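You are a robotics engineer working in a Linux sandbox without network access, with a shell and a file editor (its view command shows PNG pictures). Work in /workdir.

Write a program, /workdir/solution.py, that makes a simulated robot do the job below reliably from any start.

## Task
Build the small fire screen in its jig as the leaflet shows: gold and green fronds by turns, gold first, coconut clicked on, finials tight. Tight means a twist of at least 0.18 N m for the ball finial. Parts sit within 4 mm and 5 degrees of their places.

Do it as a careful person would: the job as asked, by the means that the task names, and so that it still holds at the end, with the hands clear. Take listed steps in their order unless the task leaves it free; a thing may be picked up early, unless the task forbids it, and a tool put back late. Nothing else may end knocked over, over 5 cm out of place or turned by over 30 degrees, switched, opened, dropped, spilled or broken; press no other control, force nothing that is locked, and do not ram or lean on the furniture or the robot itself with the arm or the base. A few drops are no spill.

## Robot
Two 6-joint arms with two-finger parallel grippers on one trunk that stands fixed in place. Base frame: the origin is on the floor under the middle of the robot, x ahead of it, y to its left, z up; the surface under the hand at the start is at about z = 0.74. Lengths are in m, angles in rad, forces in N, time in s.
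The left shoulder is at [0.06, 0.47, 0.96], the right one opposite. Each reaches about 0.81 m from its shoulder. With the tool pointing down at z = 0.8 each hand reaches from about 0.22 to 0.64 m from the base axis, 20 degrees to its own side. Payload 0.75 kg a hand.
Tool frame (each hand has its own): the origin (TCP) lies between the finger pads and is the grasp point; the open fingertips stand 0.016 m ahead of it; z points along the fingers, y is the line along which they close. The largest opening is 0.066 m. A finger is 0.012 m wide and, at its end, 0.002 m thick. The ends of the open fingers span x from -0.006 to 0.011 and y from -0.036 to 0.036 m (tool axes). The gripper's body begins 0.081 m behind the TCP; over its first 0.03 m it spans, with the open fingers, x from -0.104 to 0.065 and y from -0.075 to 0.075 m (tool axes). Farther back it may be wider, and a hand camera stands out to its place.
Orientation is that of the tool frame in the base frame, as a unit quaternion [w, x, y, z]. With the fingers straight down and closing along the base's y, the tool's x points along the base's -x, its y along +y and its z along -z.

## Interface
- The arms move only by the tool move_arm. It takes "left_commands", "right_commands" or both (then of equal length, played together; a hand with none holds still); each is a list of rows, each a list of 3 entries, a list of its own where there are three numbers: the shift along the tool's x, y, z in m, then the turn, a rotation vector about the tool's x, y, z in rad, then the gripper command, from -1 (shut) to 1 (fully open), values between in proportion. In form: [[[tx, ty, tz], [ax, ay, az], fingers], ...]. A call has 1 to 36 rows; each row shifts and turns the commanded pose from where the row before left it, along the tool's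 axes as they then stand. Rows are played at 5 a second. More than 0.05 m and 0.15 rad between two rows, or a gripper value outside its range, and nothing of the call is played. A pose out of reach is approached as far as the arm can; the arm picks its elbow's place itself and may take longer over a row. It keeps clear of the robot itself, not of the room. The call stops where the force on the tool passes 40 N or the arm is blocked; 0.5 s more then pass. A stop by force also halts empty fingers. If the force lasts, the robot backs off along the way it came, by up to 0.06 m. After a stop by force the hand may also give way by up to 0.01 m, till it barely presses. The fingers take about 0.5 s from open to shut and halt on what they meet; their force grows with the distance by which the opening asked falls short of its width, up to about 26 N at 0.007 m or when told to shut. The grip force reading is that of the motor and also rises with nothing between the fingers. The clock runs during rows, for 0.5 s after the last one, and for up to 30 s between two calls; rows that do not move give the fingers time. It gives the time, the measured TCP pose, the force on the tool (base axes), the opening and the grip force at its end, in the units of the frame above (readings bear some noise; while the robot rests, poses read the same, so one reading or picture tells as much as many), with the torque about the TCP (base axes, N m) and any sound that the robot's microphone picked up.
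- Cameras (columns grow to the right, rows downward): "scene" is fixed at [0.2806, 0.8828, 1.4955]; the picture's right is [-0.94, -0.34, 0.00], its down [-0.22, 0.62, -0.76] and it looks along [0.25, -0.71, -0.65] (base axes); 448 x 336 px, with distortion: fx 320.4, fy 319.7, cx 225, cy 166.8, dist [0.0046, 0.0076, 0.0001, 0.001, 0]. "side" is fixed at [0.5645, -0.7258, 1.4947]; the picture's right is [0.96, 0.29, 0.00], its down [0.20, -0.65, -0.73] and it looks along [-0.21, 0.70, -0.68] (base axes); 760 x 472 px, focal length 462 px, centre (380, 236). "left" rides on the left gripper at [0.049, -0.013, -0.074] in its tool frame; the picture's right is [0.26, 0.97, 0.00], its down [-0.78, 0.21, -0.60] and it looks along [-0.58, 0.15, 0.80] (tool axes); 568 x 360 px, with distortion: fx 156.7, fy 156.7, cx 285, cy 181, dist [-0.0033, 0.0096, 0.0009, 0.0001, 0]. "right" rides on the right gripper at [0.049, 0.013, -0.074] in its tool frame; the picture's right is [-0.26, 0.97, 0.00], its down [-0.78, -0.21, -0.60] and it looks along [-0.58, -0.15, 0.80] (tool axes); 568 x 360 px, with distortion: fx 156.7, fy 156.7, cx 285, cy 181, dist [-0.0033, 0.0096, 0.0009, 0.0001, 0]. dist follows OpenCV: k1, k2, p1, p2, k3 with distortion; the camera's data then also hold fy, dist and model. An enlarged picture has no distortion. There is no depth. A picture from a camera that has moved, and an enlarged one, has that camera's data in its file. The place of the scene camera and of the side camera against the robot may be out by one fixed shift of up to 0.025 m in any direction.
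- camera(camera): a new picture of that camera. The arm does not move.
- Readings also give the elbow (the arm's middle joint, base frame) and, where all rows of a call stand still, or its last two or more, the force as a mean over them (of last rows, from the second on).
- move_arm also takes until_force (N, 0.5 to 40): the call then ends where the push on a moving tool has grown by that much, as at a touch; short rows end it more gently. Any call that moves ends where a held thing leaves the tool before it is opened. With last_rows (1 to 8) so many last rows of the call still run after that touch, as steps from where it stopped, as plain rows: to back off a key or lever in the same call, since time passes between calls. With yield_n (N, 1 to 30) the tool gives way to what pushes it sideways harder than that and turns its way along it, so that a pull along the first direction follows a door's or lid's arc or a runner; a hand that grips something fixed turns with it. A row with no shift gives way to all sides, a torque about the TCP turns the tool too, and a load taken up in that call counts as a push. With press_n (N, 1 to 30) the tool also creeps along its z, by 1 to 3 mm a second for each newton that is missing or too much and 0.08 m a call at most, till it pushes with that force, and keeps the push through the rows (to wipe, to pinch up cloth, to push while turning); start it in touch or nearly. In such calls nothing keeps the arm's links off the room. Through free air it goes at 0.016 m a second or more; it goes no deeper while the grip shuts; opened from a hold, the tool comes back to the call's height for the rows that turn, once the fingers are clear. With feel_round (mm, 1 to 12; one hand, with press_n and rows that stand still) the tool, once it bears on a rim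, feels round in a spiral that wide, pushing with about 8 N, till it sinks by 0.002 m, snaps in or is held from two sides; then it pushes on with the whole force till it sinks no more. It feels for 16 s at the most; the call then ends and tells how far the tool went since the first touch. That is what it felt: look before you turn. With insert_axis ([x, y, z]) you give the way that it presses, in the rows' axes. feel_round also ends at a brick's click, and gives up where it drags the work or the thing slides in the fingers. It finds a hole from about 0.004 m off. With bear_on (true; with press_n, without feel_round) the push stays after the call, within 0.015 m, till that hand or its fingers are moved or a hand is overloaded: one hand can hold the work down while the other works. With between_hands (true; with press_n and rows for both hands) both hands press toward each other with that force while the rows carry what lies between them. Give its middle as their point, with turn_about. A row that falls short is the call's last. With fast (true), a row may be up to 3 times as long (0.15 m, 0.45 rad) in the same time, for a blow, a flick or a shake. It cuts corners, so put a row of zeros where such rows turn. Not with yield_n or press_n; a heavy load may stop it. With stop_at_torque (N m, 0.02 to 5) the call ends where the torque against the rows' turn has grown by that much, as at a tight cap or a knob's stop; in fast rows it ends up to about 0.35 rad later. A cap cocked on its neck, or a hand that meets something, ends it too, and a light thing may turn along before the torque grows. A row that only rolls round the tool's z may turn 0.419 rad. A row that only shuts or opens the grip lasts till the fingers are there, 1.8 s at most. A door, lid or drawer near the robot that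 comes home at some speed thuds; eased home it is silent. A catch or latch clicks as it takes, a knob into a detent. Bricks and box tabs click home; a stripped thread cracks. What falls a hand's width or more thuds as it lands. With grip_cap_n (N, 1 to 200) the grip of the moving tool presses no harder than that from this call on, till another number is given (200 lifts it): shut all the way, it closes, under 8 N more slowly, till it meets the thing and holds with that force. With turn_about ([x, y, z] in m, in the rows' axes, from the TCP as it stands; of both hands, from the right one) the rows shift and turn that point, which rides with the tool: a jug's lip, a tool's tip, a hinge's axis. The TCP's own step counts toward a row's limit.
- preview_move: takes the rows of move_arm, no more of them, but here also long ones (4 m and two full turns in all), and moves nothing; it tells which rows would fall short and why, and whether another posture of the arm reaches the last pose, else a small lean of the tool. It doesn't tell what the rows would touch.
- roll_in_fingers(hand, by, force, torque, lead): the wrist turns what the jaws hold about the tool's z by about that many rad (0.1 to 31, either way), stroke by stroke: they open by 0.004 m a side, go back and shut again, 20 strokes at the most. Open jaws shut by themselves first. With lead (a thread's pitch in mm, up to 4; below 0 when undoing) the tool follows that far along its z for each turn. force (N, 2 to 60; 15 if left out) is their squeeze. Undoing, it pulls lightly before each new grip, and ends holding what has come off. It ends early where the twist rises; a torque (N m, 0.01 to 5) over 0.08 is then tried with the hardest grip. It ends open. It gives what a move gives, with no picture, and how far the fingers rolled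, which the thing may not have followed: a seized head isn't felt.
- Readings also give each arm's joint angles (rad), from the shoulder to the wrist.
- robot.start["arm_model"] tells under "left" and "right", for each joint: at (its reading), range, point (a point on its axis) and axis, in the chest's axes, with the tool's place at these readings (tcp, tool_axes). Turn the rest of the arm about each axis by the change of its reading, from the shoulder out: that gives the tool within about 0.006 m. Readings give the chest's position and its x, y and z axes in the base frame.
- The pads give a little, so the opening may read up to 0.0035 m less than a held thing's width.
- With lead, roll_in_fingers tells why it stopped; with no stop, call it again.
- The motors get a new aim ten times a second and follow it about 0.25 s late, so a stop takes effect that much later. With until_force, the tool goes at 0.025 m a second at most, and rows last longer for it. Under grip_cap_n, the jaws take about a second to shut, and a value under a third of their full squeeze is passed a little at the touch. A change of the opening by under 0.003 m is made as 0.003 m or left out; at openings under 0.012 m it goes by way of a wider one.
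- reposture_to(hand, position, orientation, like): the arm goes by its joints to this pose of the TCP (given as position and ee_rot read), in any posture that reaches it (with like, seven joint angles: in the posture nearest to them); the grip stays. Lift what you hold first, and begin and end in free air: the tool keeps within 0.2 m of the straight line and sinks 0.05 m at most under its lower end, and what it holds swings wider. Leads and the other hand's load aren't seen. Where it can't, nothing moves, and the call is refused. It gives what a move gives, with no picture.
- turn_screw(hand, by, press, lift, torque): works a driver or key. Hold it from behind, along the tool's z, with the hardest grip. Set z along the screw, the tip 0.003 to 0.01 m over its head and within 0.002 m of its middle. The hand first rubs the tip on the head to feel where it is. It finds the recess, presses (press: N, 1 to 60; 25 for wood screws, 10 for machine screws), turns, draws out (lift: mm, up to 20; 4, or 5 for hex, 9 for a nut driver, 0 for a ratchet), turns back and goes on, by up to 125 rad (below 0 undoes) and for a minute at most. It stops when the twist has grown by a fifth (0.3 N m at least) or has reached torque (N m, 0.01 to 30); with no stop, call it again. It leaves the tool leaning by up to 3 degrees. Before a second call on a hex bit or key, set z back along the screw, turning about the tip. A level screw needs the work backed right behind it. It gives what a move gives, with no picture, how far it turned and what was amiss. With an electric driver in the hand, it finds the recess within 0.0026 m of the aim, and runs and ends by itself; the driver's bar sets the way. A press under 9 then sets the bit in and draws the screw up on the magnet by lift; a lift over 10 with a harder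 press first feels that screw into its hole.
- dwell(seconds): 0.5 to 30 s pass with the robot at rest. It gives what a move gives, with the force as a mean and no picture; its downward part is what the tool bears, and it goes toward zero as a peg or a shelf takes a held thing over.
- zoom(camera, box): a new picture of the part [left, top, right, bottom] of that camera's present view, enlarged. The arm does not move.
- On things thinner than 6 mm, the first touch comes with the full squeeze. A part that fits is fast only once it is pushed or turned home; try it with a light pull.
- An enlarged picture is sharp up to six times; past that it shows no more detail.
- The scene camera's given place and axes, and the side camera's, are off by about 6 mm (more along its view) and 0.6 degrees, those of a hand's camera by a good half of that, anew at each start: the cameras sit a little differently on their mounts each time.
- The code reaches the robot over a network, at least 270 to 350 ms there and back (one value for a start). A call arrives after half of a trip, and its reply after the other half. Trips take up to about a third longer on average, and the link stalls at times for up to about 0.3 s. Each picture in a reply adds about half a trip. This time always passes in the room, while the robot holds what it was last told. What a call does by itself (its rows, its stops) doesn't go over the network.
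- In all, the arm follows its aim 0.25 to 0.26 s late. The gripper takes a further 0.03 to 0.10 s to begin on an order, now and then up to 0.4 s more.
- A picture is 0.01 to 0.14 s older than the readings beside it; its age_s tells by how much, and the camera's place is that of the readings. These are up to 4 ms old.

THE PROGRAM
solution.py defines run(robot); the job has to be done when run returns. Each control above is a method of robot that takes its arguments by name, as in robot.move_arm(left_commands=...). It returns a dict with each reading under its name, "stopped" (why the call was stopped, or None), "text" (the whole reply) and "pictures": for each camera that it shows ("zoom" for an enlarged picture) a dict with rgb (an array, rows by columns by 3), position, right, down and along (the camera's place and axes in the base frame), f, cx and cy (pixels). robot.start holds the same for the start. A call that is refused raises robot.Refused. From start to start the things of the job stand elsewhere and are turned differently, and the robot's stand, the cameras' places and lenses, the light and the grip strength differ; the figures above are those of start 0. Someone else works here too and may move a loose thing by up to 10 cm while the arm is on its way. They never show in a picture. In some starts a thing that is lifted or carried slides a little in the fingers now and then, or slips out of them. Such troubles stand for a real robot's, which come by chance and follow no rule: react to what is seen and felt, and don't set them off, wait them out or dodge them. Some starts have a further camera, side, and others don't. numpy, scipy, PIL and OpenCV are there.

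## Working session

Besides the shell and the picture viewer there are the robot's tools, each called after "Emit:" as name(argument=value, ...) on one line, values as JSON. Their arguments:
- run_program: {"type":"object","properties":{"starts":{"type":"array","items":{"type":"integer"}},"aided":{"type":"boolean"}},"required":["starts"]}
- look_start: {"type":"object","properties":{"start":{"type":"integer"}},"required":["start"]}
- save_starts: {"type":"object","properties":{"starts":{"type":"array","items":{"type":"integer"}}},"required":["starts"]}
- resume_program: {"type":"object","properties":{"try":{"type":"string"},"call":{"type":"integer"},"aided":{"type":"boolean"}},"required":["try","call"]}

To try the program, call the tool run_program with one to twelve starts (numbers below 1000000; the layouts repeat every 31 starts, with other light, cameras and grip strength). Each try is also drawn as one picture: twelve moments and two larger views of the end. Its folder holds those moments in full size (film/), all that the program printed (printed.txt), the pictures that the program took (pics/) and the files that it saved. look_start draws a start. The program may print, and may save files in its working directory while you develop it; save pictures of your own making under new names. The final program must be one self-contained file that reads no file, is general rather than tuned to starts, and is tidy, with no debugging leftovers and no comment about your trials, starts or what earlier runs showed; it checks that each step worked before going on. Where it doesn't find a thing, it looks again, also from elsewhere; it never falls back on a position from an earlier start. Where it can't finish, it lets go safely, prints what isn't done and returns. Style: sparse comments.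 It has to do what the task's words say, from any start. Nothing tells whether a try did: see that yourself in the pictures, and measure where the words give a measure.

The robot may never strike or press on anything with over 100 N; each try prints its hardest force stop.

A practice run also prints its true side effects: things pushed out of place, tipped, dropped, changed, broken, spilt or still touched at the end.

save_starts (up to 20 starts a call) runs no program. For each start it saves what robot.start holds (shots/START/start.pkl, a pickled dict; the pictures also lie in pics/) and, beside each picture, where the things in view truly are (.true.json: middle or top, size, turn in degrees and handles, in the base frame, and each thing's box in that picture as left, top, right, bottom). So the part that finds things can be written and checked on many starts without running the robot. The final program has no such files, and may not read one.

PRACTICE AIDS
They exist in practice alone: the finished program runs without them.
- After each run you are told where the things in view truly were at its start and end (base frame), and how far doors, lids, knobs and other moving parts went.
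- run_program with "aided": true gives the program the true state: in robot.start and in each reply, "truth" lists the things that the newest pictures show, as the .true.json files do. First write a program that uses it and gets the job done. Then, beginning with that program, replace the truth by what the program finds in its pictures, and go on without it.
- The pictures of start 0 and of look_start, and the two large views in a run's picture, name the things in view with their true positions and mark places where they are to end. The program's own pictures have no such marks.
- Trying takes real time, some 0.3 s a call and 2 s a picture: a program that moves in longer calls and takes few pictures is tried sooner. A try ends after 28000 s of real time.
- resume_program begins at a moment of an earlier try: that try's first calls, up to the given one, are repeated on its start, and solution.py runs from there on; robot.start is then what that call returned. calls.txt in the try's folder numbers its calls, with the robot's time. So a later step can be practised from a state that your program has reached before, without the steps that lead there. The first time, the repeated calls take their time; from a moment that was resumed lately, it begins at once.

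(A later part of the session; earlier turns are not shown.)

```bash
cd /workdir; wc -l src/*.py; cat dev/cfg.py; cat src/k_fitting.py
```

```text
   293 src/a_geom.py
   161 src/b_models.py
   202 src/c_view.py
   145 src/d_fit.py
   179 src/e_arm.py
   303 src/f_scene.py
   441 src/g_plan.py
   191 src/h_kit.py
   120 src/i_motion.py
   206 src/j_sight.py
   328 src/k_fitting.py
   285 src/l_job.py
  2854 total
def go(J,r,ck):
    step=J.step; once=[]
    def step2(seat):
        if seat.name=='plain rail' and not once and not J.sight.doubted and r.num%2:
            once.append(1); straighten_panel(J)
        step(seat)
    J.step=step2
    try: J.assemble() if J.scene.jig.found else J.build()
    except Trouble as t:
        r.log('TROUBLE',t)
        if 3<J.seats.index(J.next_seat())<13:
            r.log('SKIP',J.next_seat().name); J.wind_up(); J.seats=[s for k,s in enumerate(J.seats) if s.part or k>12]
            try: J.assemble()
            except Trouble as t: r.log('TROUBLE',t)
    J.wind_up(); r.log('END',[s.name for s in J.seats if not s.part][:1])
# ---------------------------------------------------------------- fitting

HOVER = 3 * MM
SNUG, TIGHT = 0.12, 0.2  # N m
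LEANS = np.arange(-4, 10.1, 0.25) * DEG


class Fitting:
    """Slides the part that an arm holds into its seat."""

    def __init__(self, job, seat, leg):
        self.job, self.motion, self.seat, self.arm, self.part = job, job.motion, seat, leg.arm, leg.arm.held
        self.hosts, self.bend = [host.part for host in seat.hosts], np.sign(leg.q_to[4])
        self.spin = pose(rz(yaw_of(inv(seat.pose()) @ leg.target)))

    @property
    def height(self):
        return self.seat.misfit(self.part.pose)[0]

    def tool_for(self, M):
        """The tool pose that gives the part this pose, leaning no more than reach and an overloaded shoulder demand."""
        arm, height = self.arm, self.seat.misfit(M)[0]
        lead = self.part.lead(arm.grip, -4.5 * DEG * np.clip((self.seat.depth - height) / 0.012, 0, 1))
        T = pose(ry(-LEANS) @ M[:3, :3], M[:3, 3]) @ self.spin @ lead @ inv(self.part.local)
        q = arm.solve(T, self.bend)
        reserve = 1.5 * DEG * arm.overloaded(q[LEANS == 0]) * np.clip(height / self.seat.depth, 0, 1)
        rise = arm.overloaded(arm.q) * np.maximum(arm.q[1] - q[:, 1], 0)
        k = np.argmin(np.abs(LEANS - reserve) + 3 * rise + 3 * np.maximum(0.02 - leeway(q), 0))
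        if LEANS[k]: note('    lean', round(LEANS[k] / DEG, 2), arm.overloaded(q[k]), q[k])  #dev
        return T[k]

    def tool_at(self, height):
        return self.tool_for(self.seat.pose(height))

    def look(self, slack, count=2, around=()):
        self.job.require(self.part, slack, count, self.hosts, around)

    def seated(self, within=None):
        note('  misfit', np.array(self.seat.misfit(self.part.pose)) / (MM, MM, DEG), miss(self.part.pose, self.seat.pose() @ self.spin))  #dev
        return self.seat.fits(self.part.pose, within)

    def engaged(self):
        """Whether the part would stay on its host if let go."""
        return self.seated(self.seat.depth - 9 * MM)

    def partway(self):
        """Whether a part that has stalled is far enough in to be let go and gripped anew."""
        return self.seated(max(self.seat.depth / 2, self.seat.depth - 0.014))

    def run(self, begun):
        seat = self.seat
        seat.visits = seat.visits + 1 if begun else 1
        if not np.all(np.less(seat.misfit(self.part.pose), (seat.depth + 0.03, 0.02, 20 * DEG))):
            self.arrive()
        try:
            self.insert(begun)
        except Trouble:
            if not (self.arm.held and self.engaged()):
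                self.withdraw()
                raise
        self.finish()

    def insert(self, begun):
        for attempt in range(3):
            if attempt or not begun:
                self.hover()
            if self.enter() or self.partway():
                return
            self.withdraw()
        raise Trouble(f'the {self.part.name} does not go in')

    def withdraw(self):
        for height in np.arange(self.height, self.seat.depth + HOVER, 7 * MM) if self.arm.held else ():
            self.motion.glide(self.arm, [self.tool_at(height + 7 * MM)], 0.005, push=3)

    def arrive(self):
        seat, moves = self.seat, self.seat.approach()
        self.motion.travel(self.arm, self.tool_for(moves[-1] @ seat.pose()), self.bend)
        for stretch in [moves[2:-1], moves[:2]] if len(moves) > 1 else [moves[:0]]:
            self.look((1.5, 1), 3, [seat.pose() @ self.spin])
            if len(stretch):
                self.motion.glide(self.arm, [self.tool_for(move @ seat.pose()) for move in stretch[::-1]])
                self.arm.settle(0.35)

    def hover(self):
        arm, seat = self.arm, self.seat
        self.motion.glide(arm, [self.tool_at(seat.depth + k * HOVER) for k in (2, 1)])
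        arm.settle(0.5)
        self.look((0.5, 0.3), 2, [seat.pose(seat.depth - 0.01) @ self.spin])
        self.motion.home_in(arm, lambda: self.tool_at(seat.depth + HOVER), self.part.local[:3, 3])

    def shake(self, force):
        keyed, M = len(self.seat.spins) == len(self.hosts) == 1, self.seat.pose(self.height - MM)
        shakes = [pose(rz(3 * DEG * np.sin(1.5 * a) * keyed), 1.5 * MM * rz(a) @ EX) for a in np.linspace(0, 4 * np.pi, 13)]
        self.motion.glide(self.arm, M @ np.array(shakes + [np.eye(4)]) @ inv(M) @ self.tool_for(M), 0.005, push=-force)

    def lower(self, level, slack):
        """Lowers the part to this height, shaking it where it stalls; true if it is then seen within slack of it."""
        arm, depth, stalls = self.arm, self.seat.depth, 0
        for _ in range(14):
            before = self.height
            sunk = max(depth - before, 0)
            if stalls:
                self.shake(2 + 3 * stalls)
            else:
                T = self.tool_at(max(depth - 1.5 * sunk - 5 * MM, level))
                self.motion.glide(arm, [T], 0.005, push=-3 * (sunk > 2 * MM and level < 0.01))
            note('  level', stalls, round(self.height * 1e3, 1))  #dev
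            stalls = stalls + 1 if before - self.height < min(3 * MM, 0.5 * (before - level)) else 0
            if self.height < level + MM + 2 * MM * stalls or stalls > 1:
                self.motion.glide(arm, [self.tool_at(self.height)])
                self.look((1.5, 1))
                if self.seated(level + slack + 0.7 * MM * stalls):
                    return True
                if stalls > 2 or self.height < level:
                    break
        return False

    def enter(self):
        return self.lower(0, (1.5 + 2 * self.part.cocks) * MM)

    def release(self):
        self.part.attach(self.hosts[0], doubt(1, 0.7))
        self.arm.held, self.part.sunk, self.part.wobble = None, self.seat.depth, doubt(2 if self.part.cocks else 0.3, 0.15)

    def finish(self):
        self.release()
        self.job.let_go(self.arm, self.part)
        self.look((1 + 2 * self.part.cocks, 0.7))
        if not self.seated():
            raise Trouble(f'the {self.part.name} does not sit in its place')


class Clicking(Fitting):
    """Presses the coconut on, no harder than it takes to snap."""

    def __init__(self, job, seat, leg):
        super().__init__(job, seat, leg)
        self.hosts += [s.part for s in job.seats if 'frond' in s.name][-3:]

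    def engaged(self):
        return 'snap' in self.motion.heard or 'click' in self.motion.heard

    def partway(self):
        return False

    def arrive(self):
        self.motion.heard = ''
        super().arrive()

    def enter(self):
        if not self.engaged() and self.lower(2 * MM, 1.5 * MM):
            for force in (10, 14, 18, 22, 26):
                if not self.engaged():
                    self.motion.glide(self.arm, [self.tool_at(self.height - 0.5 * MM)] * 2, push=-force)
            self.motion.glide(self.arm, [self.tool_at(self.height)])
        return self.engaged()

    def release(self):
        super().release()
        self.part.put(self.hosts[0], self.seat.offset, doubt(0.5, 0.5))


class Standing(Fitting):
    """Stands the panel against the near wall of its channel, where it leans least."""

    def tool_at(self, height):
        bias = np.interp(self.seat.depth - height, (0.004, 0.014), (0, -3.5 * MM))
        return self.tool_for(shift(bias) @ self.seat.pose(height))

    def finish(self):
        self.release()
        self.job.let_go(self.arm, self.part)
        self.part.put(self.hosts[0], self.seat.offset @ shift(z=self.height) @ self.spin, doubt(0.5, 1.5))
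        panel_lean(self.job)
        if not self.seated():
            raise Trouble('the panel does not sit in its channel')


def panel_lean(job):
    """Measures how far the panel's top edge lies behind the line between the uprights."""
    panel, top = job.seat('panel').part or job.loose('panel')[0], job.seat('plain rail')
    starts = [turn_about(a * DEG * EY, panel.local[:3, 3]) for a in (0, 1.5, -1.5, 3.2, -3.2)]
    job.require(panel, (0.7, 0.7), 3, [host.part for host in top.hosts], (), starts)
    lean = apply(inv(top.pose()) @ panel.pose, 0.2 * EZ)[0]
    note('  panel lean', round(lean * 1e3, 1), 'abs', round(panel.pose[0, 2] * 200, 1), 'rail', round(panel.parent.pose[0, 2] * 200, 1), 'base', round(panel.local[0, 3] * 1e3, 1))  #dev
    return lean


def straighten_panel(job):
    """Closes free fingertips loosely round the top edge of a panel that has tipped in its channel, so that it rocks upright."""
    motion, seat, wide, options = job.motion, job.seat('panel'), 0.04, [(np.inf, None, None)]
    edge = pose(rz(yaw_of(seat.part.parent.pose)), seat.pose()[:3, 3] + 0.194 * EZ)
    ways = itertools.product(np.linspace(-0.1, 0.1, 9), np.arange(0, 31, 3) * DEG, np.arange(145, 216, 10) * DEG, (0, np.pi))
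    T = edge @ np.array([pose(ry(-lean) @ rx(tilt) @ rz(roll), y * EY) for y, lean, tilt, roll in ways]) @ at(-3.5, 0, -15)
    sweeps = np.stack([T @ shift(z=-k * BACK_OFF) for k in (1, 0.4, 0)], 1)
    for arm in job.arms:
        free = leeway(arm.solve(sweeps, 1)).min(1)
        cost = np.where((free > 0.06) & (not arm.held), 10 * np.abs(T[:, 0, 2]) + 3 * np.exp(-free / 0.12), np.inf)
        best = np.argsort(cost)[:150]
        cost = cost[best] + crowding(0.5 * hand_gap(job.planner.solids(seat.part), sweeps[best], np.full(150, wide), 0.012))
        options.append((cost.min(), arm, sweeps[best[cost.argmin()]]))
    cost, arm, sweep = min(options, key=lambda option: option[0])
    note('straighten', cost, arm and (arm.name, sweep[-1][:3, 2:].T))  #dev
    if arm:
        motion.park(job.other(arm))
        motion.travel(arm, sweep[0], 1, wide)
        panel_lean(job)
        motion.glide(arm, sweep, 0.008)
        motion.home_in(arm, lambda: sweep[-1])
        for opening in (0.022, 0.015, 8 * MM, wide):
            motion.set_fingers(arm, opening)
        motion.glide(arm, sweep[:1])


class Capping(Fitting):
    """Lowers the top rail, swerving so that its channel catches the leaning panel."""
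    lean = 0.0

    def partway(self):
        return self.height > 0.016 and self.engaged()

    def tool_at(self, height):
        swerve = self.lean * np.interp(height, (0.003, 0.009), (0, 1))
        aside = np.clip(swerve, -3.5 * MM, 3.5 * MM)
        roll = np.clip((aside - swerve) / 0.014, -9 * DEG, 9 * DEG)
        aside = np.clip(swerve + 0.014 * roll, -6.5 * MM, 6.5 * MM)
        return self.tool_for(self.seat.pose(height) @ shift(aside) @ turn_about(roll * EY, 3 * MM * EZ))

    def enter(self):
        self.lean = 0.0
        if not self.lower(0.019, 3 * MM):
            return False
        self.lean = panel_lean(self.job)
        self.motion.glide(self.arm, [self.tool_at(0.018)], 0.003)
        down = self.lower(0.007, 3 * MM) and self.lower(0, 1.5 * MM)
        self.lean = 0.0
        if abs(panel_lean(self.job)) > 6 * MM:
            self.withdraw()
            raise Trouble('the top rail has missed the panel')
        return down

    def finish(self):
        super().finish()
        if abs(panel_lean(self.job)) > 5 * MM:
            raise Trouble('the top rail has missed the panel')


class Screwing(Fitting):
    """Sets a finial on its thread and turns it stroke by stroke, the hand circling about the upright's axis."""

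    def arc(self, T):
        """The turns about the seat's axis that the hand can make from this pose, in clockwise order."""
        arm, M, angles = self.arm, self.seat.pose(), np.arange(120, -121, -6) * DEG
        poses = M @ pose(rz(angles)) @ inv(M) @ T
        q, solids = arm.solve(poses, self.bend), self.job.planner.solids(self.part)
        clear = hand_gap(solids, poses[:, None], np.full(len(q), opening_for(arm.grip.width)), 0.01)
        clear = np.minimum(clear, gap(solids, *arm_balls(*arm.links(q)[:2]), 0.01))
        free = leeway(arm.solve(np.array([poses, shift(z=0.02) @ poses, poses @ shift(z=-BACK_OFF)]), self.bend)).min(0)
        good = (free > 0.05) & (clear > 4 * MM) & (np.abs(np.gradient(q, axis=0)).max(1) < 0.4) | (angles == 0)
        stretch = np.cumsum(~good)
        return angles[good & (stretch == stretch[angles == 0])]

    def circle(self, angles, height):
        return self.seat.pose(height) @ pose(rz(angles)) @ self.grasp

    def hover(self):
        self.grasp = self.spin @ inv(self.part.local)
        angles = self.arc(self.circle(0, 0))
        self.motion.glide(self.arm, self.circle(angles[angles >= 0][::-1], self.seat.depth + 3 * HOVER))
        self.spin = pose(rz(angles[0])) @ self.spin
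        super().hover()

    def enter(self):
        if self.height > self.seat.depth + MM:
            self.motion.glide(self.arm, [self.tool_at(self.seat.depth - 4 * MM)], 0.005)
            self.shake(3)
            self.look((1.5, 1))
        return self.seated(self.seat.depth + MM)

    def stroke(self, angles, **options):
        """Turns the finial through these angles and goes back with open fingers; gives the twist, or None after a stop."""
        arm, motion = self.arm, self.motion
        if not arm.held:
            motion.home_in(arm, lambda: self.circle(angles[0], self.height))
            motion.set_fingers(arm, 0)
        try:
            reply = motion.glide(arm, self.circle(angles, self.height), push=-4, **options)
            note('stroke', len(angles) * 6 - 6, options, round(arm.width * 1e3, 1), reply[arm.name + '_gripper_force'], reply[arm.name + '_wrist_torque'][2], bool(reply['stopped']))  #dev
        finally:
            if arm.held:
                self.release()
            motion.set_fingers(arm, opening_for(arm.grip.width))
        poses = self.circle(self.angles, self.height)
        motion.glide(arm, poses[norm(rotvec(inv(poses) @ arm.tool.pose)).argmin()::-1])
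        arm.settle(0.35)
        return None if reply['stopped'] else reply[arm.name + '_wrist_torque'][2]

    def tighten(self):
        """Long strokes run the finial down. A stop makes the wrist spring back, so short strokes without one end the work."""
        idle, hard, short = [0.09], [], 0
        self.stroke(self.angles[self.angles <= 0], stop_at_torque=TIGHT)
        for k in range(int(45 * np.pi / max(np.ptp(self.angles), 1))):
            if k % 6 == 0:
                self.look((1, 1.5))
                if not self.seated(self.seat.depth + 2 * MM):
                    break
            twist = self.stroke(self.angles[:7]) if short else self.stroke(self.angles, stop_at_torque=SNUG + 0.03)
            excess = np.inf if twist is None else twist - np.median(idle)
            if excess < SNUG:
                idle, short = idle + [twist], max(short - 1, 0)
                continue
            hard, short = hard + [excess] * (short > 0), 2
            if twist and (np.sum(np.greater(hard, TIGHT)) > 1 or len(hard) > 7):
                return True
        return False

    def finish(self):
        self.grasp = self.spin @ inv(self.part.local)
        self.angles = self.arc(self.circle(0, 0))
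        tight = self.tighten()
        self.job.let_go(self.arm, self.part)
        self.look((1, 1.5))
        if not (tight and self.seated(4.5 * MM)):
            raise Trouble('the finial is not screwed down tight')


FITTINGS = {'coconut': Clicking, 'panel': Standing, 'plain rail': Capping, 'finial': Screwing}
```

```bash
cd /workdir; cat src/i_motion.py
```

```text
# ---------------------------------------------------------------- moving

def aim(place, heading, pitch, roll=0):
    return pose(rz(heading * DEG) @ ry(np.pi - pitch * DEG) @ rz(roll * DEG), place)


def lookouts(side):
    """Tool poses from which a hand's camera covers its half of the table; the last one is where it rests."""
    return [aim((0.30, 0.20 * side, 1.15), -20 * side, 20), aim((0.50, 0.30 * side, 1.15), -20 * side, 20, 140 * side),
            aim((0.46, 0.56 * side, 1.12), -60 * side, 25), aim((0.36, 0.55 * side, 1.15), 0, 15),
            aim((0.24, 0.36 * side, 1.10), -45 * side, 45)]


def apart(A, B):
    """Distance and angle between two poses."""
    D = inv(A) @ B
    return norm(D[:3, 3]), norm(rotvec(D))


class Motion:
    def __init__(self, robot, planner):
        self.robot, self.planner, self.arms, self.heard = robot, planner, planner.arms, ''

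    def call(self, control, **arguments):
        try:
            reply = control(**arguments)
        except self.robot.Refused as refusal:
            raise Trouble(f'a move was refused: {refusal}')
        for arm in self.arms:
            arm.read(reply)
            if arm.held and arm.width < max(1.5 * MM, arm.grip.firm * (arm.grip.width - 0.017)):
                arm.held.attach(self.planner.scene.ground, 0)
                arm.held.found, arm.held, reply['stopped'] = False, None, f'the {arm.held.name} slipped out'
        self.heard += reply['text']
        return reply

    def play(self, paths, opening=None, **options):
        """Plays joint paths of one or both arms; the fingers go to the opening halfway through."""
        count = max(map(len, paths.values()))
        for first in range(0, count, 36):
            steps, rows = range(first, min(first + 36, count)), {}
            for arm, path in paths.items():
                openings = [arm.opening if opening is None or k < count // 2 else opening for k in steps]
                rows[arm.name + '_commands'] = arm.rows([path[min(k, len(path) - 1)] for k in steps], openings)
            reply = self.call(self.robot.move_arm, **rows, **options)
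            if reply['stopped']:
                for arm in paths:
                    arm.push = np.zeros(6)
                    arm.settle(1)
                if options and 'torque' in reply['stopped']:
                    break
                raise Trouble(f'a move was stopped: {reply["stopped"]}')
        track(paths, reply)  #dev
        return reply

    def sweep(self, goals, trust=0.5):
        """Takes both arms straight to these joint angles, high above the table."""
        self.play({arm: paced([arm.q, q], 0.04) for arm, q in zip(self.arms, goals)})
        for arm in self.arms:
            arm.settle(trust)

    def travel(self, arm, T, bend=1, opening=None):
        goal, path = arm.solve(T, np.sign(bend)), []
        if leeway(goal) < -0.02:
            raise Trouble(f'the {arm.name} arm does not reach')
        corners = self.planner.route(arm, goal, max(arm.width, opening or 0))
        for a, b in zip(corners, corners[1:]):
            if a[4] * b[4] > 0:
                path += paced([a, b], 0.03 if arm.held else 0.04)
                continue
            if path:
                self.play({arm: path})
            M, path = arm_links(b)[2], [b]
            self.call(self.robot.reposture_to, hand=arm.name, position=(M[:3, 3] + arm.shoulder).tolist(),
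                      orientation=np.roll(Rotation.from_matrix(M[:3, :3]).as_quat(), 1).tolist(),
                      like=np.insert(b * arm.signs, 2, 0).tolist())
            arm.settle(1)
        self.play({arm: path}, opening)
        note('travel', arm.name, len(corners), len(path), miss(arm.tool.pose, T), arm.q)  #dev
        arm.settle(0.35)

    def line(self, arm, poses, pace):
        steps, last = [], arm.tool.pose
        for T in poses:
            distance, angle = apart(last, T)
            count = int(max(distance / pace, angle / min(0.11, 10 * pace))) + 1
            steps += [blend(last, T, (k + 1) / count) for k in range(count)]
            last = T
        path = arm.solve(np.array(steps))
        if leeway(path).min() < -0.06 or np.abs(np.diff([arm.q, *path], axis=0)).max() > 0.8:
            raise Trouble(f'the {arm.name} arm cannot follow a straight line')
        return [*path, path[-1]]

    def glide(self, arm, poses, pace=0.012, push=0.0, **options):
        """Moves the tool along straight lines through these poses, pushing upward by so many newtons."""
        path = self.line(arm, poses, pace)
        arm.push[5] = push
        reply = self.play({arm: path}, **options)
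        arm.push[5] = 0
        note('  glide', push, miss(arm.tool.pose, poses[-1]), np.array(reply[arm.name + '_wrist_force']), np.array(reply[arm.name + '_wrist_torque']), sounds(reply))  #dev
        return reply

    def home_in(self, arm, goal, point=np.zeros(3)):
        """Brings a point that rides on the free tool close to where it is with the tool at goal()."""
        for _ in range(3):
            T = goal()
            if norm(apply(arm.tool.pose, point) - apply(T, point)) < 1.8 * MM and apart(arm.tool.pose, T)[1] < 1.5 * DEG:
                return
            self.glide(arm, [T])
            arm.settle(0.5)

    def set_fingers(self, arm, opening, force=FULL_GRIP):
        row, arm.opening = [[0, 0, 0], [0, 0, 0], float(2 * min(opening, WIDE_OPEN) / WIDE_OPEN - 1)], opening
        return self.call(self.robot.move_arm, grip_cap_n=force, **{arm.name + '_commands': [row, row]})

    def park(self, *arms):
        for arm in arms:
            T = lookouts(arm.side)[-1]
            if np.abs(arm.q - arm.solve(T, 1)).max() > 0.15:
                self.travel(arm, T, opening=None if arm.held else WIDE_OPEN)
```

```bash
cd /workdir; cat src/l_job.py src/h_kit.py
```

```text
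# ---------------------------------------------------------------- the job

ATTEMPTS = 18
ELBOW_ROOM = Shape([rod(OTHER, 170, 0, 300)])


class Job:
    def __init__(self, robot):
        self.scene = Scene()
        self.arms = [Arm(self.scene.belief, name, robot.start) for name in ('left', 'right')]
        stock(self.scene)
        self.seats, self.planner = leaflet(self.scene.jig), Planner(self.scene, self.arms)
        self.motion = Motion(robot, self.planner)
        self.sight, self.jig_clear = Sight(robot, self.scene, self.motion), False

    def holder(self, part):
        return next((arm for arm in self.arms if arm.held is part), None)

    def other(self, arm):
        return self.arms[1 - self.arms.index(arm)]

    def seat(self, name):
        return next(seat for seat in self.seats if seat.name == name)

    def loose(self, name=None):
        fitted = [seat.part for seat in self.seats]
        return [b for b in self.scene.bodies if isinstance(b, Part) and b not in fitted and name in (None, b.name)]

    def coming(self, seats):
        """The solids that will fill these seats."""
        shapes = {b.name: b.shape for b in self.scene.bodies}
        return [(shapes[seat.name], seat.pose(), 0) for seat in seats if not seat.part]

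    def require(self, part, *arguments):
        part.found = self.sight.check(part, *arguments)
        if not part.found:
            self.sight.doubted |= {part} - set(self.loose())
            raise Trouble(f'the {part.name} is not where it was expected')

    def reach_for(self, part, leg):
        arm, motion, G, planned = leg.arm, self.motion, leg.grip.pose, part.pose
        opening = self.planner.opening(part, planned @ G, leg.grip.width)
        motion.travel(arm, planned @ G @ shift(z=-BACK_OFF), leg.q_from[4], opening)
        self.require(part, (1.5, 1.5))
        T = part.pose @ G
        distance, angle = apart(planned @ G, T)
        if distance > 6 * MM or angle > 8 * DEG:
            raise Trouble(f'the {part.name} has moved')
        motion.glide(arm, [T @ shift(z=-0.75 * BACK_OFF), T @ shift(z=-3 * MM), T])
        if apart(arm.tool.pose, T)[0] > 6 * MM + 2 * self.planner.daring:
            self.back_out(part, leg, f'the hand is blocked at the {part.name}')
        motion.home_in(arm, lambda: T)
        if not leg.grip.firm:
            motion.glide(arm, [shift(z=-6 * MM) @ T])  # till the fingertips touch what the part lies on

    def back_out(self, part, leg, reason):
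        self.motion.glide(leg.arm, [leg.arm.tool.pose @ shift(z=-BACK_OFF)])
        part.shunned.append(leg.grip.pose)
        raise Trouble(reason)

    def take(self, part, leg, lifting):
        arm, motion, grip = leg.arm, self.motion, leg.grip
        other, host, place = self.other(arm), part.parent, part.local
        handed = other.held is part
        if not handed:
            motion.park(other)
        self.reach_for(part, leg)
        gentle = part.cocks and isinstance(host, Body) and lifting and grip.width > 0.02
        motion.set_fingers(arm, 0, 8 if gentle else FULL_GRIP)
        note('grip', part.name, round(arm.width * 1e3, 1), round(grip.width * 1e3, 1))  #dev
        least, most = (grip.width - 4.5 * MM, grip.width + 2.5 * MM) if grip.firm else (3 * MM, grip.width + 5 * MM)
        if not least < arm.width < most:
            motion.set_fingers(arm, opening_for(max(arm.width, grip.width)))
            self.back_out(part, leg, f'the fingers missed the {part.name}')
        part.attach(arm.tool, doubt(1, 1, grip.pose))
        if handed:
            self.let_go(other, part)
        arm.held, arm.grip = part, grip
        if lifting and not handed:
            self.lift(part, leg, host, place)
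        if gentle:
            motion.set_fingers(arm, 0)
        motion.park(other)

    def lift(self, part, leg, host, place):
        """Draws a part clear of its host, and puts it back if it does not come free."""
        arm, T, hosts = leg.arm, leg.arm.tool.pose, [host] * isinstance(host, Body)
        start = pose(rz(yaw_of(part.pose)), part.pose[:3, 3]) if hosts and part.cocks else part.pose
        part.last_rest = (host, place) if hosts else None
        for way in (leg.way_out, shift(z=6 * MM) @ leg.way_out[-1:]):
            self.motion.glide(arm, way @ start @ inv(part.local), 0.005 if hosts else 0.008, push=2 * len(hosts))
            part.found = self.sight.check(part, (3, 2), 2, hosts)
            if host in self.sight.doubted:
                break
            if not part.found:
                raise Trouble(f'the {part.name} is not seen in the fingers')
            if gap(as_solids(hosts), apply(part.pose, part.shape.corners)[None], 0, 0.01)[0] > 3 * MM:
                return
        self.motion.glide(arm, [T], 0.005)
        part.put(host, place, doubt(1, 0.7))
        part.shunned.append(leg.grip.pose)
        self.let_go(arm, part)
        raise Trouble(f'the {part.name} sticks to the {host.name}')

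    def let_go(self, arm, part):
        arm.held = None
        self.motion.set_fingers(arm, self.planner.opening(part, arm.tool.pose, arm.grip.width))
        self.motion.glide(arm, [arm.tool.pose @ shift(z=-BACK_OFF)])

    def lay_down(self, part, leg):
        arm, motion = leg.arm, self.motion
        motion.travel(arm, leg.way_in[-1] @ leg.target @ inv(part.local), leg.q_to[4])
        self.require(part, (1.5, 1))
        T = leg.target @ inv(part.local)
        motion.glide(arm, [shift(z=8 * MM) @ T, shift(z=-MM) @ T], 0.005)
        part.attach(self.scene.ground, doubt(4, 3, shift(*part.balance)))
        part.laying_cost += 3
        self.let_go(arm, part)
        self.require(part, (2, 2))

    def carry(self, part, seat, legs):
        begun = seat is not None and seat.bears(part)
        for leg in legs:
            if leg.arm.held is not part:
                self.take(part, leg, not begun)
            if leg.kind == 'lay down':
                return self.lay_down(part, leg)
            if leg.kind == 'hand over':
                self.motion.travel(leg.arm, leg.target @ inv(part.local), leg.q_to[4])
            if leg.kind == 'fit':
                FITTINGS.get(seat.name, Fitting)(self, seat, leg).run(begun)
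                seat.part = part

    def regain(self, part):
        """Looks for a part in the fingers or on its last host, then anywhere."""
        last = part.middle
        if part.parent is self.scene.ground and part.last_rest:
            part.put(*part.last_rest, doubt(1, 1))
        if self.holder(part) or isinstance(part.parent, Body):
            self.motion.park(*self.arms)
            part.found = True
            part.found = part.known and self.sight.check(part, (3, 2), 3)
        if not part.found and self.holder(part):
            raise Trouble(f'the {part.name} is not seen in the fingers')
        if not part.found and part.parent in self.sight.doubted:
            raise Trouble(f'the {part.parent.name} has been shifted')
        if not part.found:
            self.sight.hunt(part, [np.append(last[:2], TABLE_Z)] * bool(in_workspace(last)))

    def review(self):
        """Looks again at the racks and fitted parts that a picture has cast doubt on."""
        for body in [b for b in self.scene.bodies if b in self.sight.doubted]:
            seat = next((s for s in self.seats if s.part is body), None)
            self.motion.park(*self.arms)
            note('review', body.name)  #dev
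            if isinstance(body, Part):
                body.found = self.sight.check(body, (2, 2), 3)
            else:
                self.sight.relocate(body)
            if seat and not (body.found and seat.fits(body.pose)):
                seat.part = None
        self.sight.doubted.clear()

    def dare_more(self):
        self.planner.daring = min(self.planner.daring + MM, 3 * MM)

    def set_aside(self, part, coming):
        legs = self.planner.aside(part, coming)
        if not legs:
            self.dare_more()
            raise Trouble(f'no grip moves the {part.name} aside')
        self.carry(part, None, legs)

    def clear_jig(self):
        """Lays the trunk aside if feet and rail would cover it."""
        seat, coming = self.seats[3], self.coming(self.seats[:3])
        trunk = next(b for b in self.scene.bodies if b.name == seat.name)
        if not trunk.known:
            self.regain(trunk)
        clear = 0 if self.holder(trunk) else gap(coming, apply(trunk.pose, trunk.dots)[None], 0, 0.06)[0]
        self.jig_clear = clear > 0.05 or clear > 8 * MM and self.planner.legs(trunk, seat, coming)[0] < 14
        if not self.jig_clear:
            self.set_aside(trunk, coming)

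    def unblock(self, part, seat):
        """Moves a loose neighbour that keeps the hands from a part."""
        def distance(other):
            return norm((other.middle - part.middle)[:2])
        near = [b for b in self.loose() if b is not part and b.known and b.laying_cost < np.inf and distance(b) < 0.17]
        near.sort(key=distance)
        for k, other in enumerate(near[:4]):
            if self.planner.legs(part, seat, going=near[:k + 1])[1]:
                self.planner.daring = 0.0
                return self.set_aside(other, [(ELBOW_ROOM, shift(*part.middle[:2], TABLE_Z), 0), *self.coming(self.seats)])

    def fill(self, seat):
        """Plans and carries out the way of the part that is easiest to bring to a seat."""
        parts = self.loose(seat.name)
        for arm in self.arms:
            if arm.held and arm.held not in parts:
                self.set_aside(arm.held, self.coming(self.seats))
        parts = [b for b in parts if self.holder(b)] or [b for b in parts if seat.bears(b)] or parts
        for part in parts:
            if not part.known:
                self.regain(part)
        _, legs, part = min([(*self.planner.legs(part, seat), part) for part in parts], key=lambda plan: plan[0])
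        if not legs and self.planner.daring > 1.5 * MM and not self.holder(part):
            self.unblock(part, seat)
        if not legs or legs[-1].kind == 'keep':
            self.dare_more()
        if not legs:
            raise Trouble(f'no grip brings the {seat.name} to its place')
        self.carry(part, seat, legs)

    def next_seat(self):
        return next((seat for seat in self.seats if not seat.part), None)

    def step(self, seat):
        if self.sight.doubted:
            self.review()
        elif not self.jig_clear:
            self.clear_jig()
        else:
            for _ in range(2 * (seat.name == 'plain rail')):
                if abs(panel_lean(self)) > 6 * MM:
                    straighten_panel(self)
            self.fill(seat)
            if not self.next_seat():
                self.motion.park(*self.arms)
                self.sight.inspect([s.part for s in self.seats])
                self.review()

    def build(self):
        self.sight.survey()
        checkpoint('survey')  #dev
        self.assemble()

    def assemble(self):
        attempts = Counter()
        while seat := self.next_seat():
            stage = seat, self.jig_clear
            attempts[stage] += 1
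            if attempts[stage] == 1:
                self.planner.daring = 0.0
            try:
                self.step(seat)
            except Trouble as trouble:
                note('TROUBLE', trouble)  #dev
                print(trouble)
                attempts[stage] += trouble.setback
            checkpoint(seat.name if seat.part else '')  #dev
            if attempts[stage] >= ATTEMPTS and not seat.part:
                raise Trouble(f'giving up on the {seat.name}')

    def put_away(self, arm):
        """Lays down what a hand holds; if no good spot is found, it is lowered till it touches."""
        part = arm.held
        part.laying_cost, part.found = 0, True
        with suppress(Trouble):
            self.set_aside(part, [])
        if arm.held:
            height = apply(part.pose, part.shape.corners)[:, 2].min() - TABLE_Z
            with suppress(Trouble):
                self.motion.glide(arm, [shift(z=-height) @ arm.tool.pose], 0.005, until_force=12)
            part.attach(self.scene.ground, 0)
            self.let_go(arm, part)

    def wind_up(self):
        for arm in self.arms:
            with suppress(Trouble):
                if arm.held:
                    self.put_away(arm)
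            with suppress(Trouble):
                self.motion.park(arm)
        missing = [seat.name for seat in self.seats if not seat.part]
        print('Not done: ' + ', '.join(missing) if missing else 'The fire screen is built.')


def run(robot):
    job = Job(robot)
    try:
        job.build()
    except Trouble as trouble:
        print(trouble)
    job.wind_up()
# ---------------------------------------------------------------- the kit

FROND_KINDS = 'drooping', 'arching', 'rising', 'upright'
SPINDLE_Y, TRUNK_TOP, SPINDLE_TOP, HUB = 29.9, 98.7, 170.4, 8.0


def at(x=0.0, y=0.0, z=0.0, R=np.eye(3)):
    return pose(R, np.array([x, y, z]) * MM)


def both_ways(*azimuths):
    return [a + half for a in azimuths for half in (0, 180)]


def foot_holds():
    pin = [Hold(at(z=70), 12.8, AROUND, (2, 10)), Hold(at(z=83), 12.8, AROUND, (2, 10), 0.4)]
    return [*pin, Hold(at(z=38), 23.8, AROUND, (8,), 0.5), *[Hold(at(x, 0, 26), 7.6, (0, 180), (9,), 1) for x in (-30, 30)]]


def rail_holds(low, high):
    """Round the bar, the more aslant the shallower so as to miss the channel, or across bar and channel."""
    slants = [(4, (2,)), (12, (2, 7)), (24, (7, 10)), (30, (9, 11)), (36, (11, 12.5))]
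    holds = []
    for y in range(-60, 61, 15):
        holds += [Hold(at(0, y, 12.1, rx(90 * DEG)), 21.8, both_ways(90 - a, 90 + a), depths, a / 24) for a, depths in slants]
        holds.append(Hold(at(0, y, (low + high) / 2, rx(90 * DEG)), high - low, (0, 180), (6,), 5))
    return holds


def trunk_holds():
    flats = both_ways(0, 15, 75, 90, 105, 165)
    stations = [(0, 8, 2, 22.5), (1.3, 20, 11, 22.2), (7.6, 40, 21, 21.2), (16.6, 60, 28, 20.4), (27.2, 80, 23, 19.4)]
    stem = [Hold(at(0, y, z, rx(-lean * DEG)), width, AROUND, (4, 11), max(40 - z, 0) / 20) for y, z, lean, width in stations]
    return [*stem, Hold(at(z=-16), 10.2, flats, (11,), 2), *[Hold(at(0, SPINDLE_Y, z), 7.2, flats, (10,), 2) for z in (108, 125)]]


def frond_holds(kind, side):
    """Round the hub, on its faces or the blade's; a frond that lies flat also aslant or by the blade's edges."""
    stations, slants = spline(FROND_RIBS[kind], 9), np.array([0, 18, -18, 36, -36]) * DEG
    rib = stations[:, :3] * (1, side, 1)
    holds = [Hold(at(z=HUB - 1.2), 20.8, both_ways(*range(50, 131, 10)), (10,))]
    holds += [Hold(at(z=HUB / 2, R=rx(np.pi / 2 + a)), HUB * np.cos(a) + 20.8 * np.sin(abs(a)), (0, 180), (8, 13),
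                   2 + 25 * abs(a), a == 0) for a in slants]
    for k in range(1, 7):
        along = unit(rib[k + 1] - rib[k - 1])
        across = unit(cross(EX, along))
        frame = at(*rib[k], np.column_stack([across, cross(along, across), along]))
        if k < 6:
            holds.append(Hold(frame, 5, (0, 180), (6,), 4 + 0.6 * k))
        holds += [Hold(frame @ pose(ry(a)), 2 * stations[k, 3] / np.cos(a) + 14 * np.tan(abs(a)) + 3, (90, 270), (11.5, 14),
                       20 + 15 * abs(a) + 2 * abs(k - 3), False) for a in slants]
    return holds


def upright_holds():
    return [Hold(at(z=z), 21.6, AROUND, (2,), abs(z - 110) / 200) for z in (50, 90, 130, 180)]


def panel_holds():
    return [Hold(at(x, 0, 198.4), 4.8, (0, 180), (0, 7), abs(x) / 100) for x in (-140, -30, -20, -10, 0, 10, 20, 30, 140)]


class Seat:
    """A place in the screen: what goes there, on which hosts, and how far it slides down to get there."""
    most_visits, strictness = 3, (1, 1)

    def __init__(self, name, hosts, offset, symmetry, depth):
        self.name, self.hosts, self.offset, self.depth, self.part = name, hosts, offset, depth * MM, None
        self.spins, self.visits = pose(rz(np.arange(symmetry) * 2 * np.pi / symmetry)), 0

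    def pose(self, height=0.0):
        ends = [(host.part.pose if host.part else host.pose()) @ self.offset @ shift(z=height) for host in self.hosts]
        if len(ends) == 1:
            return ends[0]
        left, right = (M[:3, 3] for M in ends)
        y = unit(left - right)
        x = unit(cross(y, EZ))
        return pose(np.column_stack([x, y, cross(x, y)]), (left + right) / 2)

    def targets(self):
        return self.pose() @ self.spins

    def approach(self):
        """Moves of the seated part to the poses by which it comes, the nearest first."""
        return np.array([shift(-8 * MM * (len(self.hosts) - 1), 0, self.depth + 10 * MM)])

    def way(self):
        """All moves of the seated part that the hand must be able to make."""
        return np.concatenate([upward(self.depth + 3 * MM), self.approach()])

    def resumed(self, part):
        """Targets and way for a part that is partway in."""
        return self.pose() @ pose(rz([yaw_of(inv(self.pose()) @ part.pose)])), self.way()

    def misfit(self, M):
        """Height of a pose above the seat, its distance from the seat's axis, and its turn."""
        D = inv(self.pose()) @ M
        turn = tilt_of(D) if len(self.spins) > 2 else norm(rotvec(D @ self.spins)).min()
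        return D[2, 3], norm(D[:2, 3] * self.strictness), turn

    def fits(self, M, within=None):
        """Whether a pose is in line with the seat and no higher above it than within, or than pictures can tell."""
        (height, aside, turn), droops = self.misfit(M), 'frond' in self.name
        return height < (within or (3.5 + 2 * droops) * MM) and aside < 3.5 * MM and turn < (11 + 5 * droops) * DEG

    def bears(self, part):
        """Whether a part has been left partway in, and is better pushed on than drawn out."""
        hosted = part.known and isinstance(part.parent, Body)
        return hosted and self.visits < self.most_visits and self.fits(part.pose, self.depth + MM)


class CoconutSeat(Seat):
    most_visits, strictness = np.inf, (0.4, 0.4)


class PanelSeat(Seat):
    most_visits, strictness = np.inf, (0.4, 0.8)

    def resumed(self, part):
        return part.pose[None], upward(4 * MM)

    def targets(self):
        """The panel may lean toward the robot where the arm would not reach otherwise."""
        return np.concatenate([self.pose() @ pose(rx(-lean * DEG)) @ self.spins for lean in range(10)])

    def approach(self):
        """The panel slides in between the left upright and the tree, and then turns into line."""
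        pivot = apply(self.pose(), 0.04 * EX)
        turns = [shift(z=self.depth + lift * MM) @ turn_about(yaw * DEG * EZ, pivot) for yaw, lift in ((7, 9), (20, 35))]
        return np.array(turns + [pose(p=rz(20 * DEG) @ EY * d) @ turns[-1] for d in (0.05, 0.12, 0.2, 0.31)])


class FinialSeat(Seat):
    most_visits, strictness = np.inf, (0.6, 0.6)

    def way(self):
        strokes = [turn_about(a * DEG * EZ, self.pose()[:3, 3]) for a in (18, 36, 18, 0, -18, -36)]
        return np.concatenate([super().way(), strokes])


def stock(scene):
    """Adds fixtures and parts to the scene, the racked ones in their places on the racks."""
    def fixture(name, lofts):
        scene.bodies.append(Body(scene.belief, name, Shape(lofts)))
        return scene.bodies[-1]

    def part(name, lofts, weight, holds, rack=None, place=None, sunk=0, stands=False):
        new = Part(scene.belief, name, Shape(lofts), weight, holds, stands)
        if rack:
            new.put(rack, place, doubt(0.4, 0.3))
            new.found, new.sunk = True, sunk * MM
        scene.bodies.append(new)

    rack = fixture('rail rack', rail_rack_shape())
    scene.jig = fixture('jig', jig_shape())
    part('socketed rail', socketed_rail_shape(), 4.2, rail_holds(1.2, 43.1), rack, at(45, 0, 35), 33)
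    part('plain rail', plain_rail_shape(), 3.1, rail_holds(-11, 23), rack, at(-45, 0, 35), 33)
    for colour, side, lofts in (('green', -1, green_rack_shape()), ('gold', 1, gold_rack_shape())):
        rack = fixture(colour + ' rack', lofts)
        for kind, (x, z) in enumerate(FROND_POSTS):
            place = at(x, 0, z + 0.4, rx(-side * 2.5 * DEG))
            part(f'{FROND_KINDS[kind]} {colour} frond', frond_shape(kind, side), 0.2, frond_holds(kind, side), rack, place, 13)
    rack = fixture('foot rack', foot_rack_shape())
    for x, y in UPRIGHT_PEGS:
        part('upright', upright_shape(), 2.0, upright_holds(), rack, at(x, y, 18), 22, stands=True)
    part('panel', panel_shape(), 5.8, panel_holds(), fixture('panel rack', panel_rack_shape()), at(z=18), 37)
    fixture('easel', easel_shape())
    part('trunk', trunk_shape(), 1.4, trunk_holds())
    for _ in range(2):
        part('foot', foot_shape(), 2.4, foot_holds())
    for _ in range(2):
        part('finial', finial_shape(), 0.4, [Hold(at(z=27.6), 26.6, AROUND, (4,))], stands=True)
    part('coconut', coconut_shape(), 0.2, [Hold(at(z=15), 22, AROUND, (6, 11))], stands=True)


def leaflet(jig):
    """The seats in the order of assembly."""
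    base = Seat('jig', [], None, 1, 0)
    base.part = jig
    feet = [Seat('foot', [base], at(0, y, 8.6), 2, 22) for y in (160, -160)]
    rail = Seat('socketed rail', feet, at(z=44.2), 1, 50)
    trunk = Seat('trunk', [rail], at(-42.1, -88, 28.8), 1, 27)
    names = [f'{kind} {colour} frond' for kind in FROND_KINDS for colour in ('gold', 'green')]
    *heights, crown = TRUNK_TOP + HUB * np.arange(9)
    fronds = [Seat(name, [trunk], at(0, SPINDLE_Y, z), 1, SPINDLE_TOP - z) for name, z in zip(names, heights)]
    coconut = CoconutSeat('coconut', [trunk], at(0, SPINDLE_Y, crown), 18, SPINDLE_TOP - crown)
    uprights = [Seat('upright', [foot], at(z=68.4), 18, 26) for foot in feet]
    panel = PanelSeat('panel', [rail], at(z=22.4, R=rz(90 * DEG)), 2, 20)
    top = Seat('plain rail', uprights, at(z=201.4), 2, 34)
    finials = [FinialSeat('finial', [upright], at(z=227.5), 18, 8) for upright in uprights]
    return [*feet, rail, trunk, *fronds, coconut, *uprights, panel, top, *finials]
```

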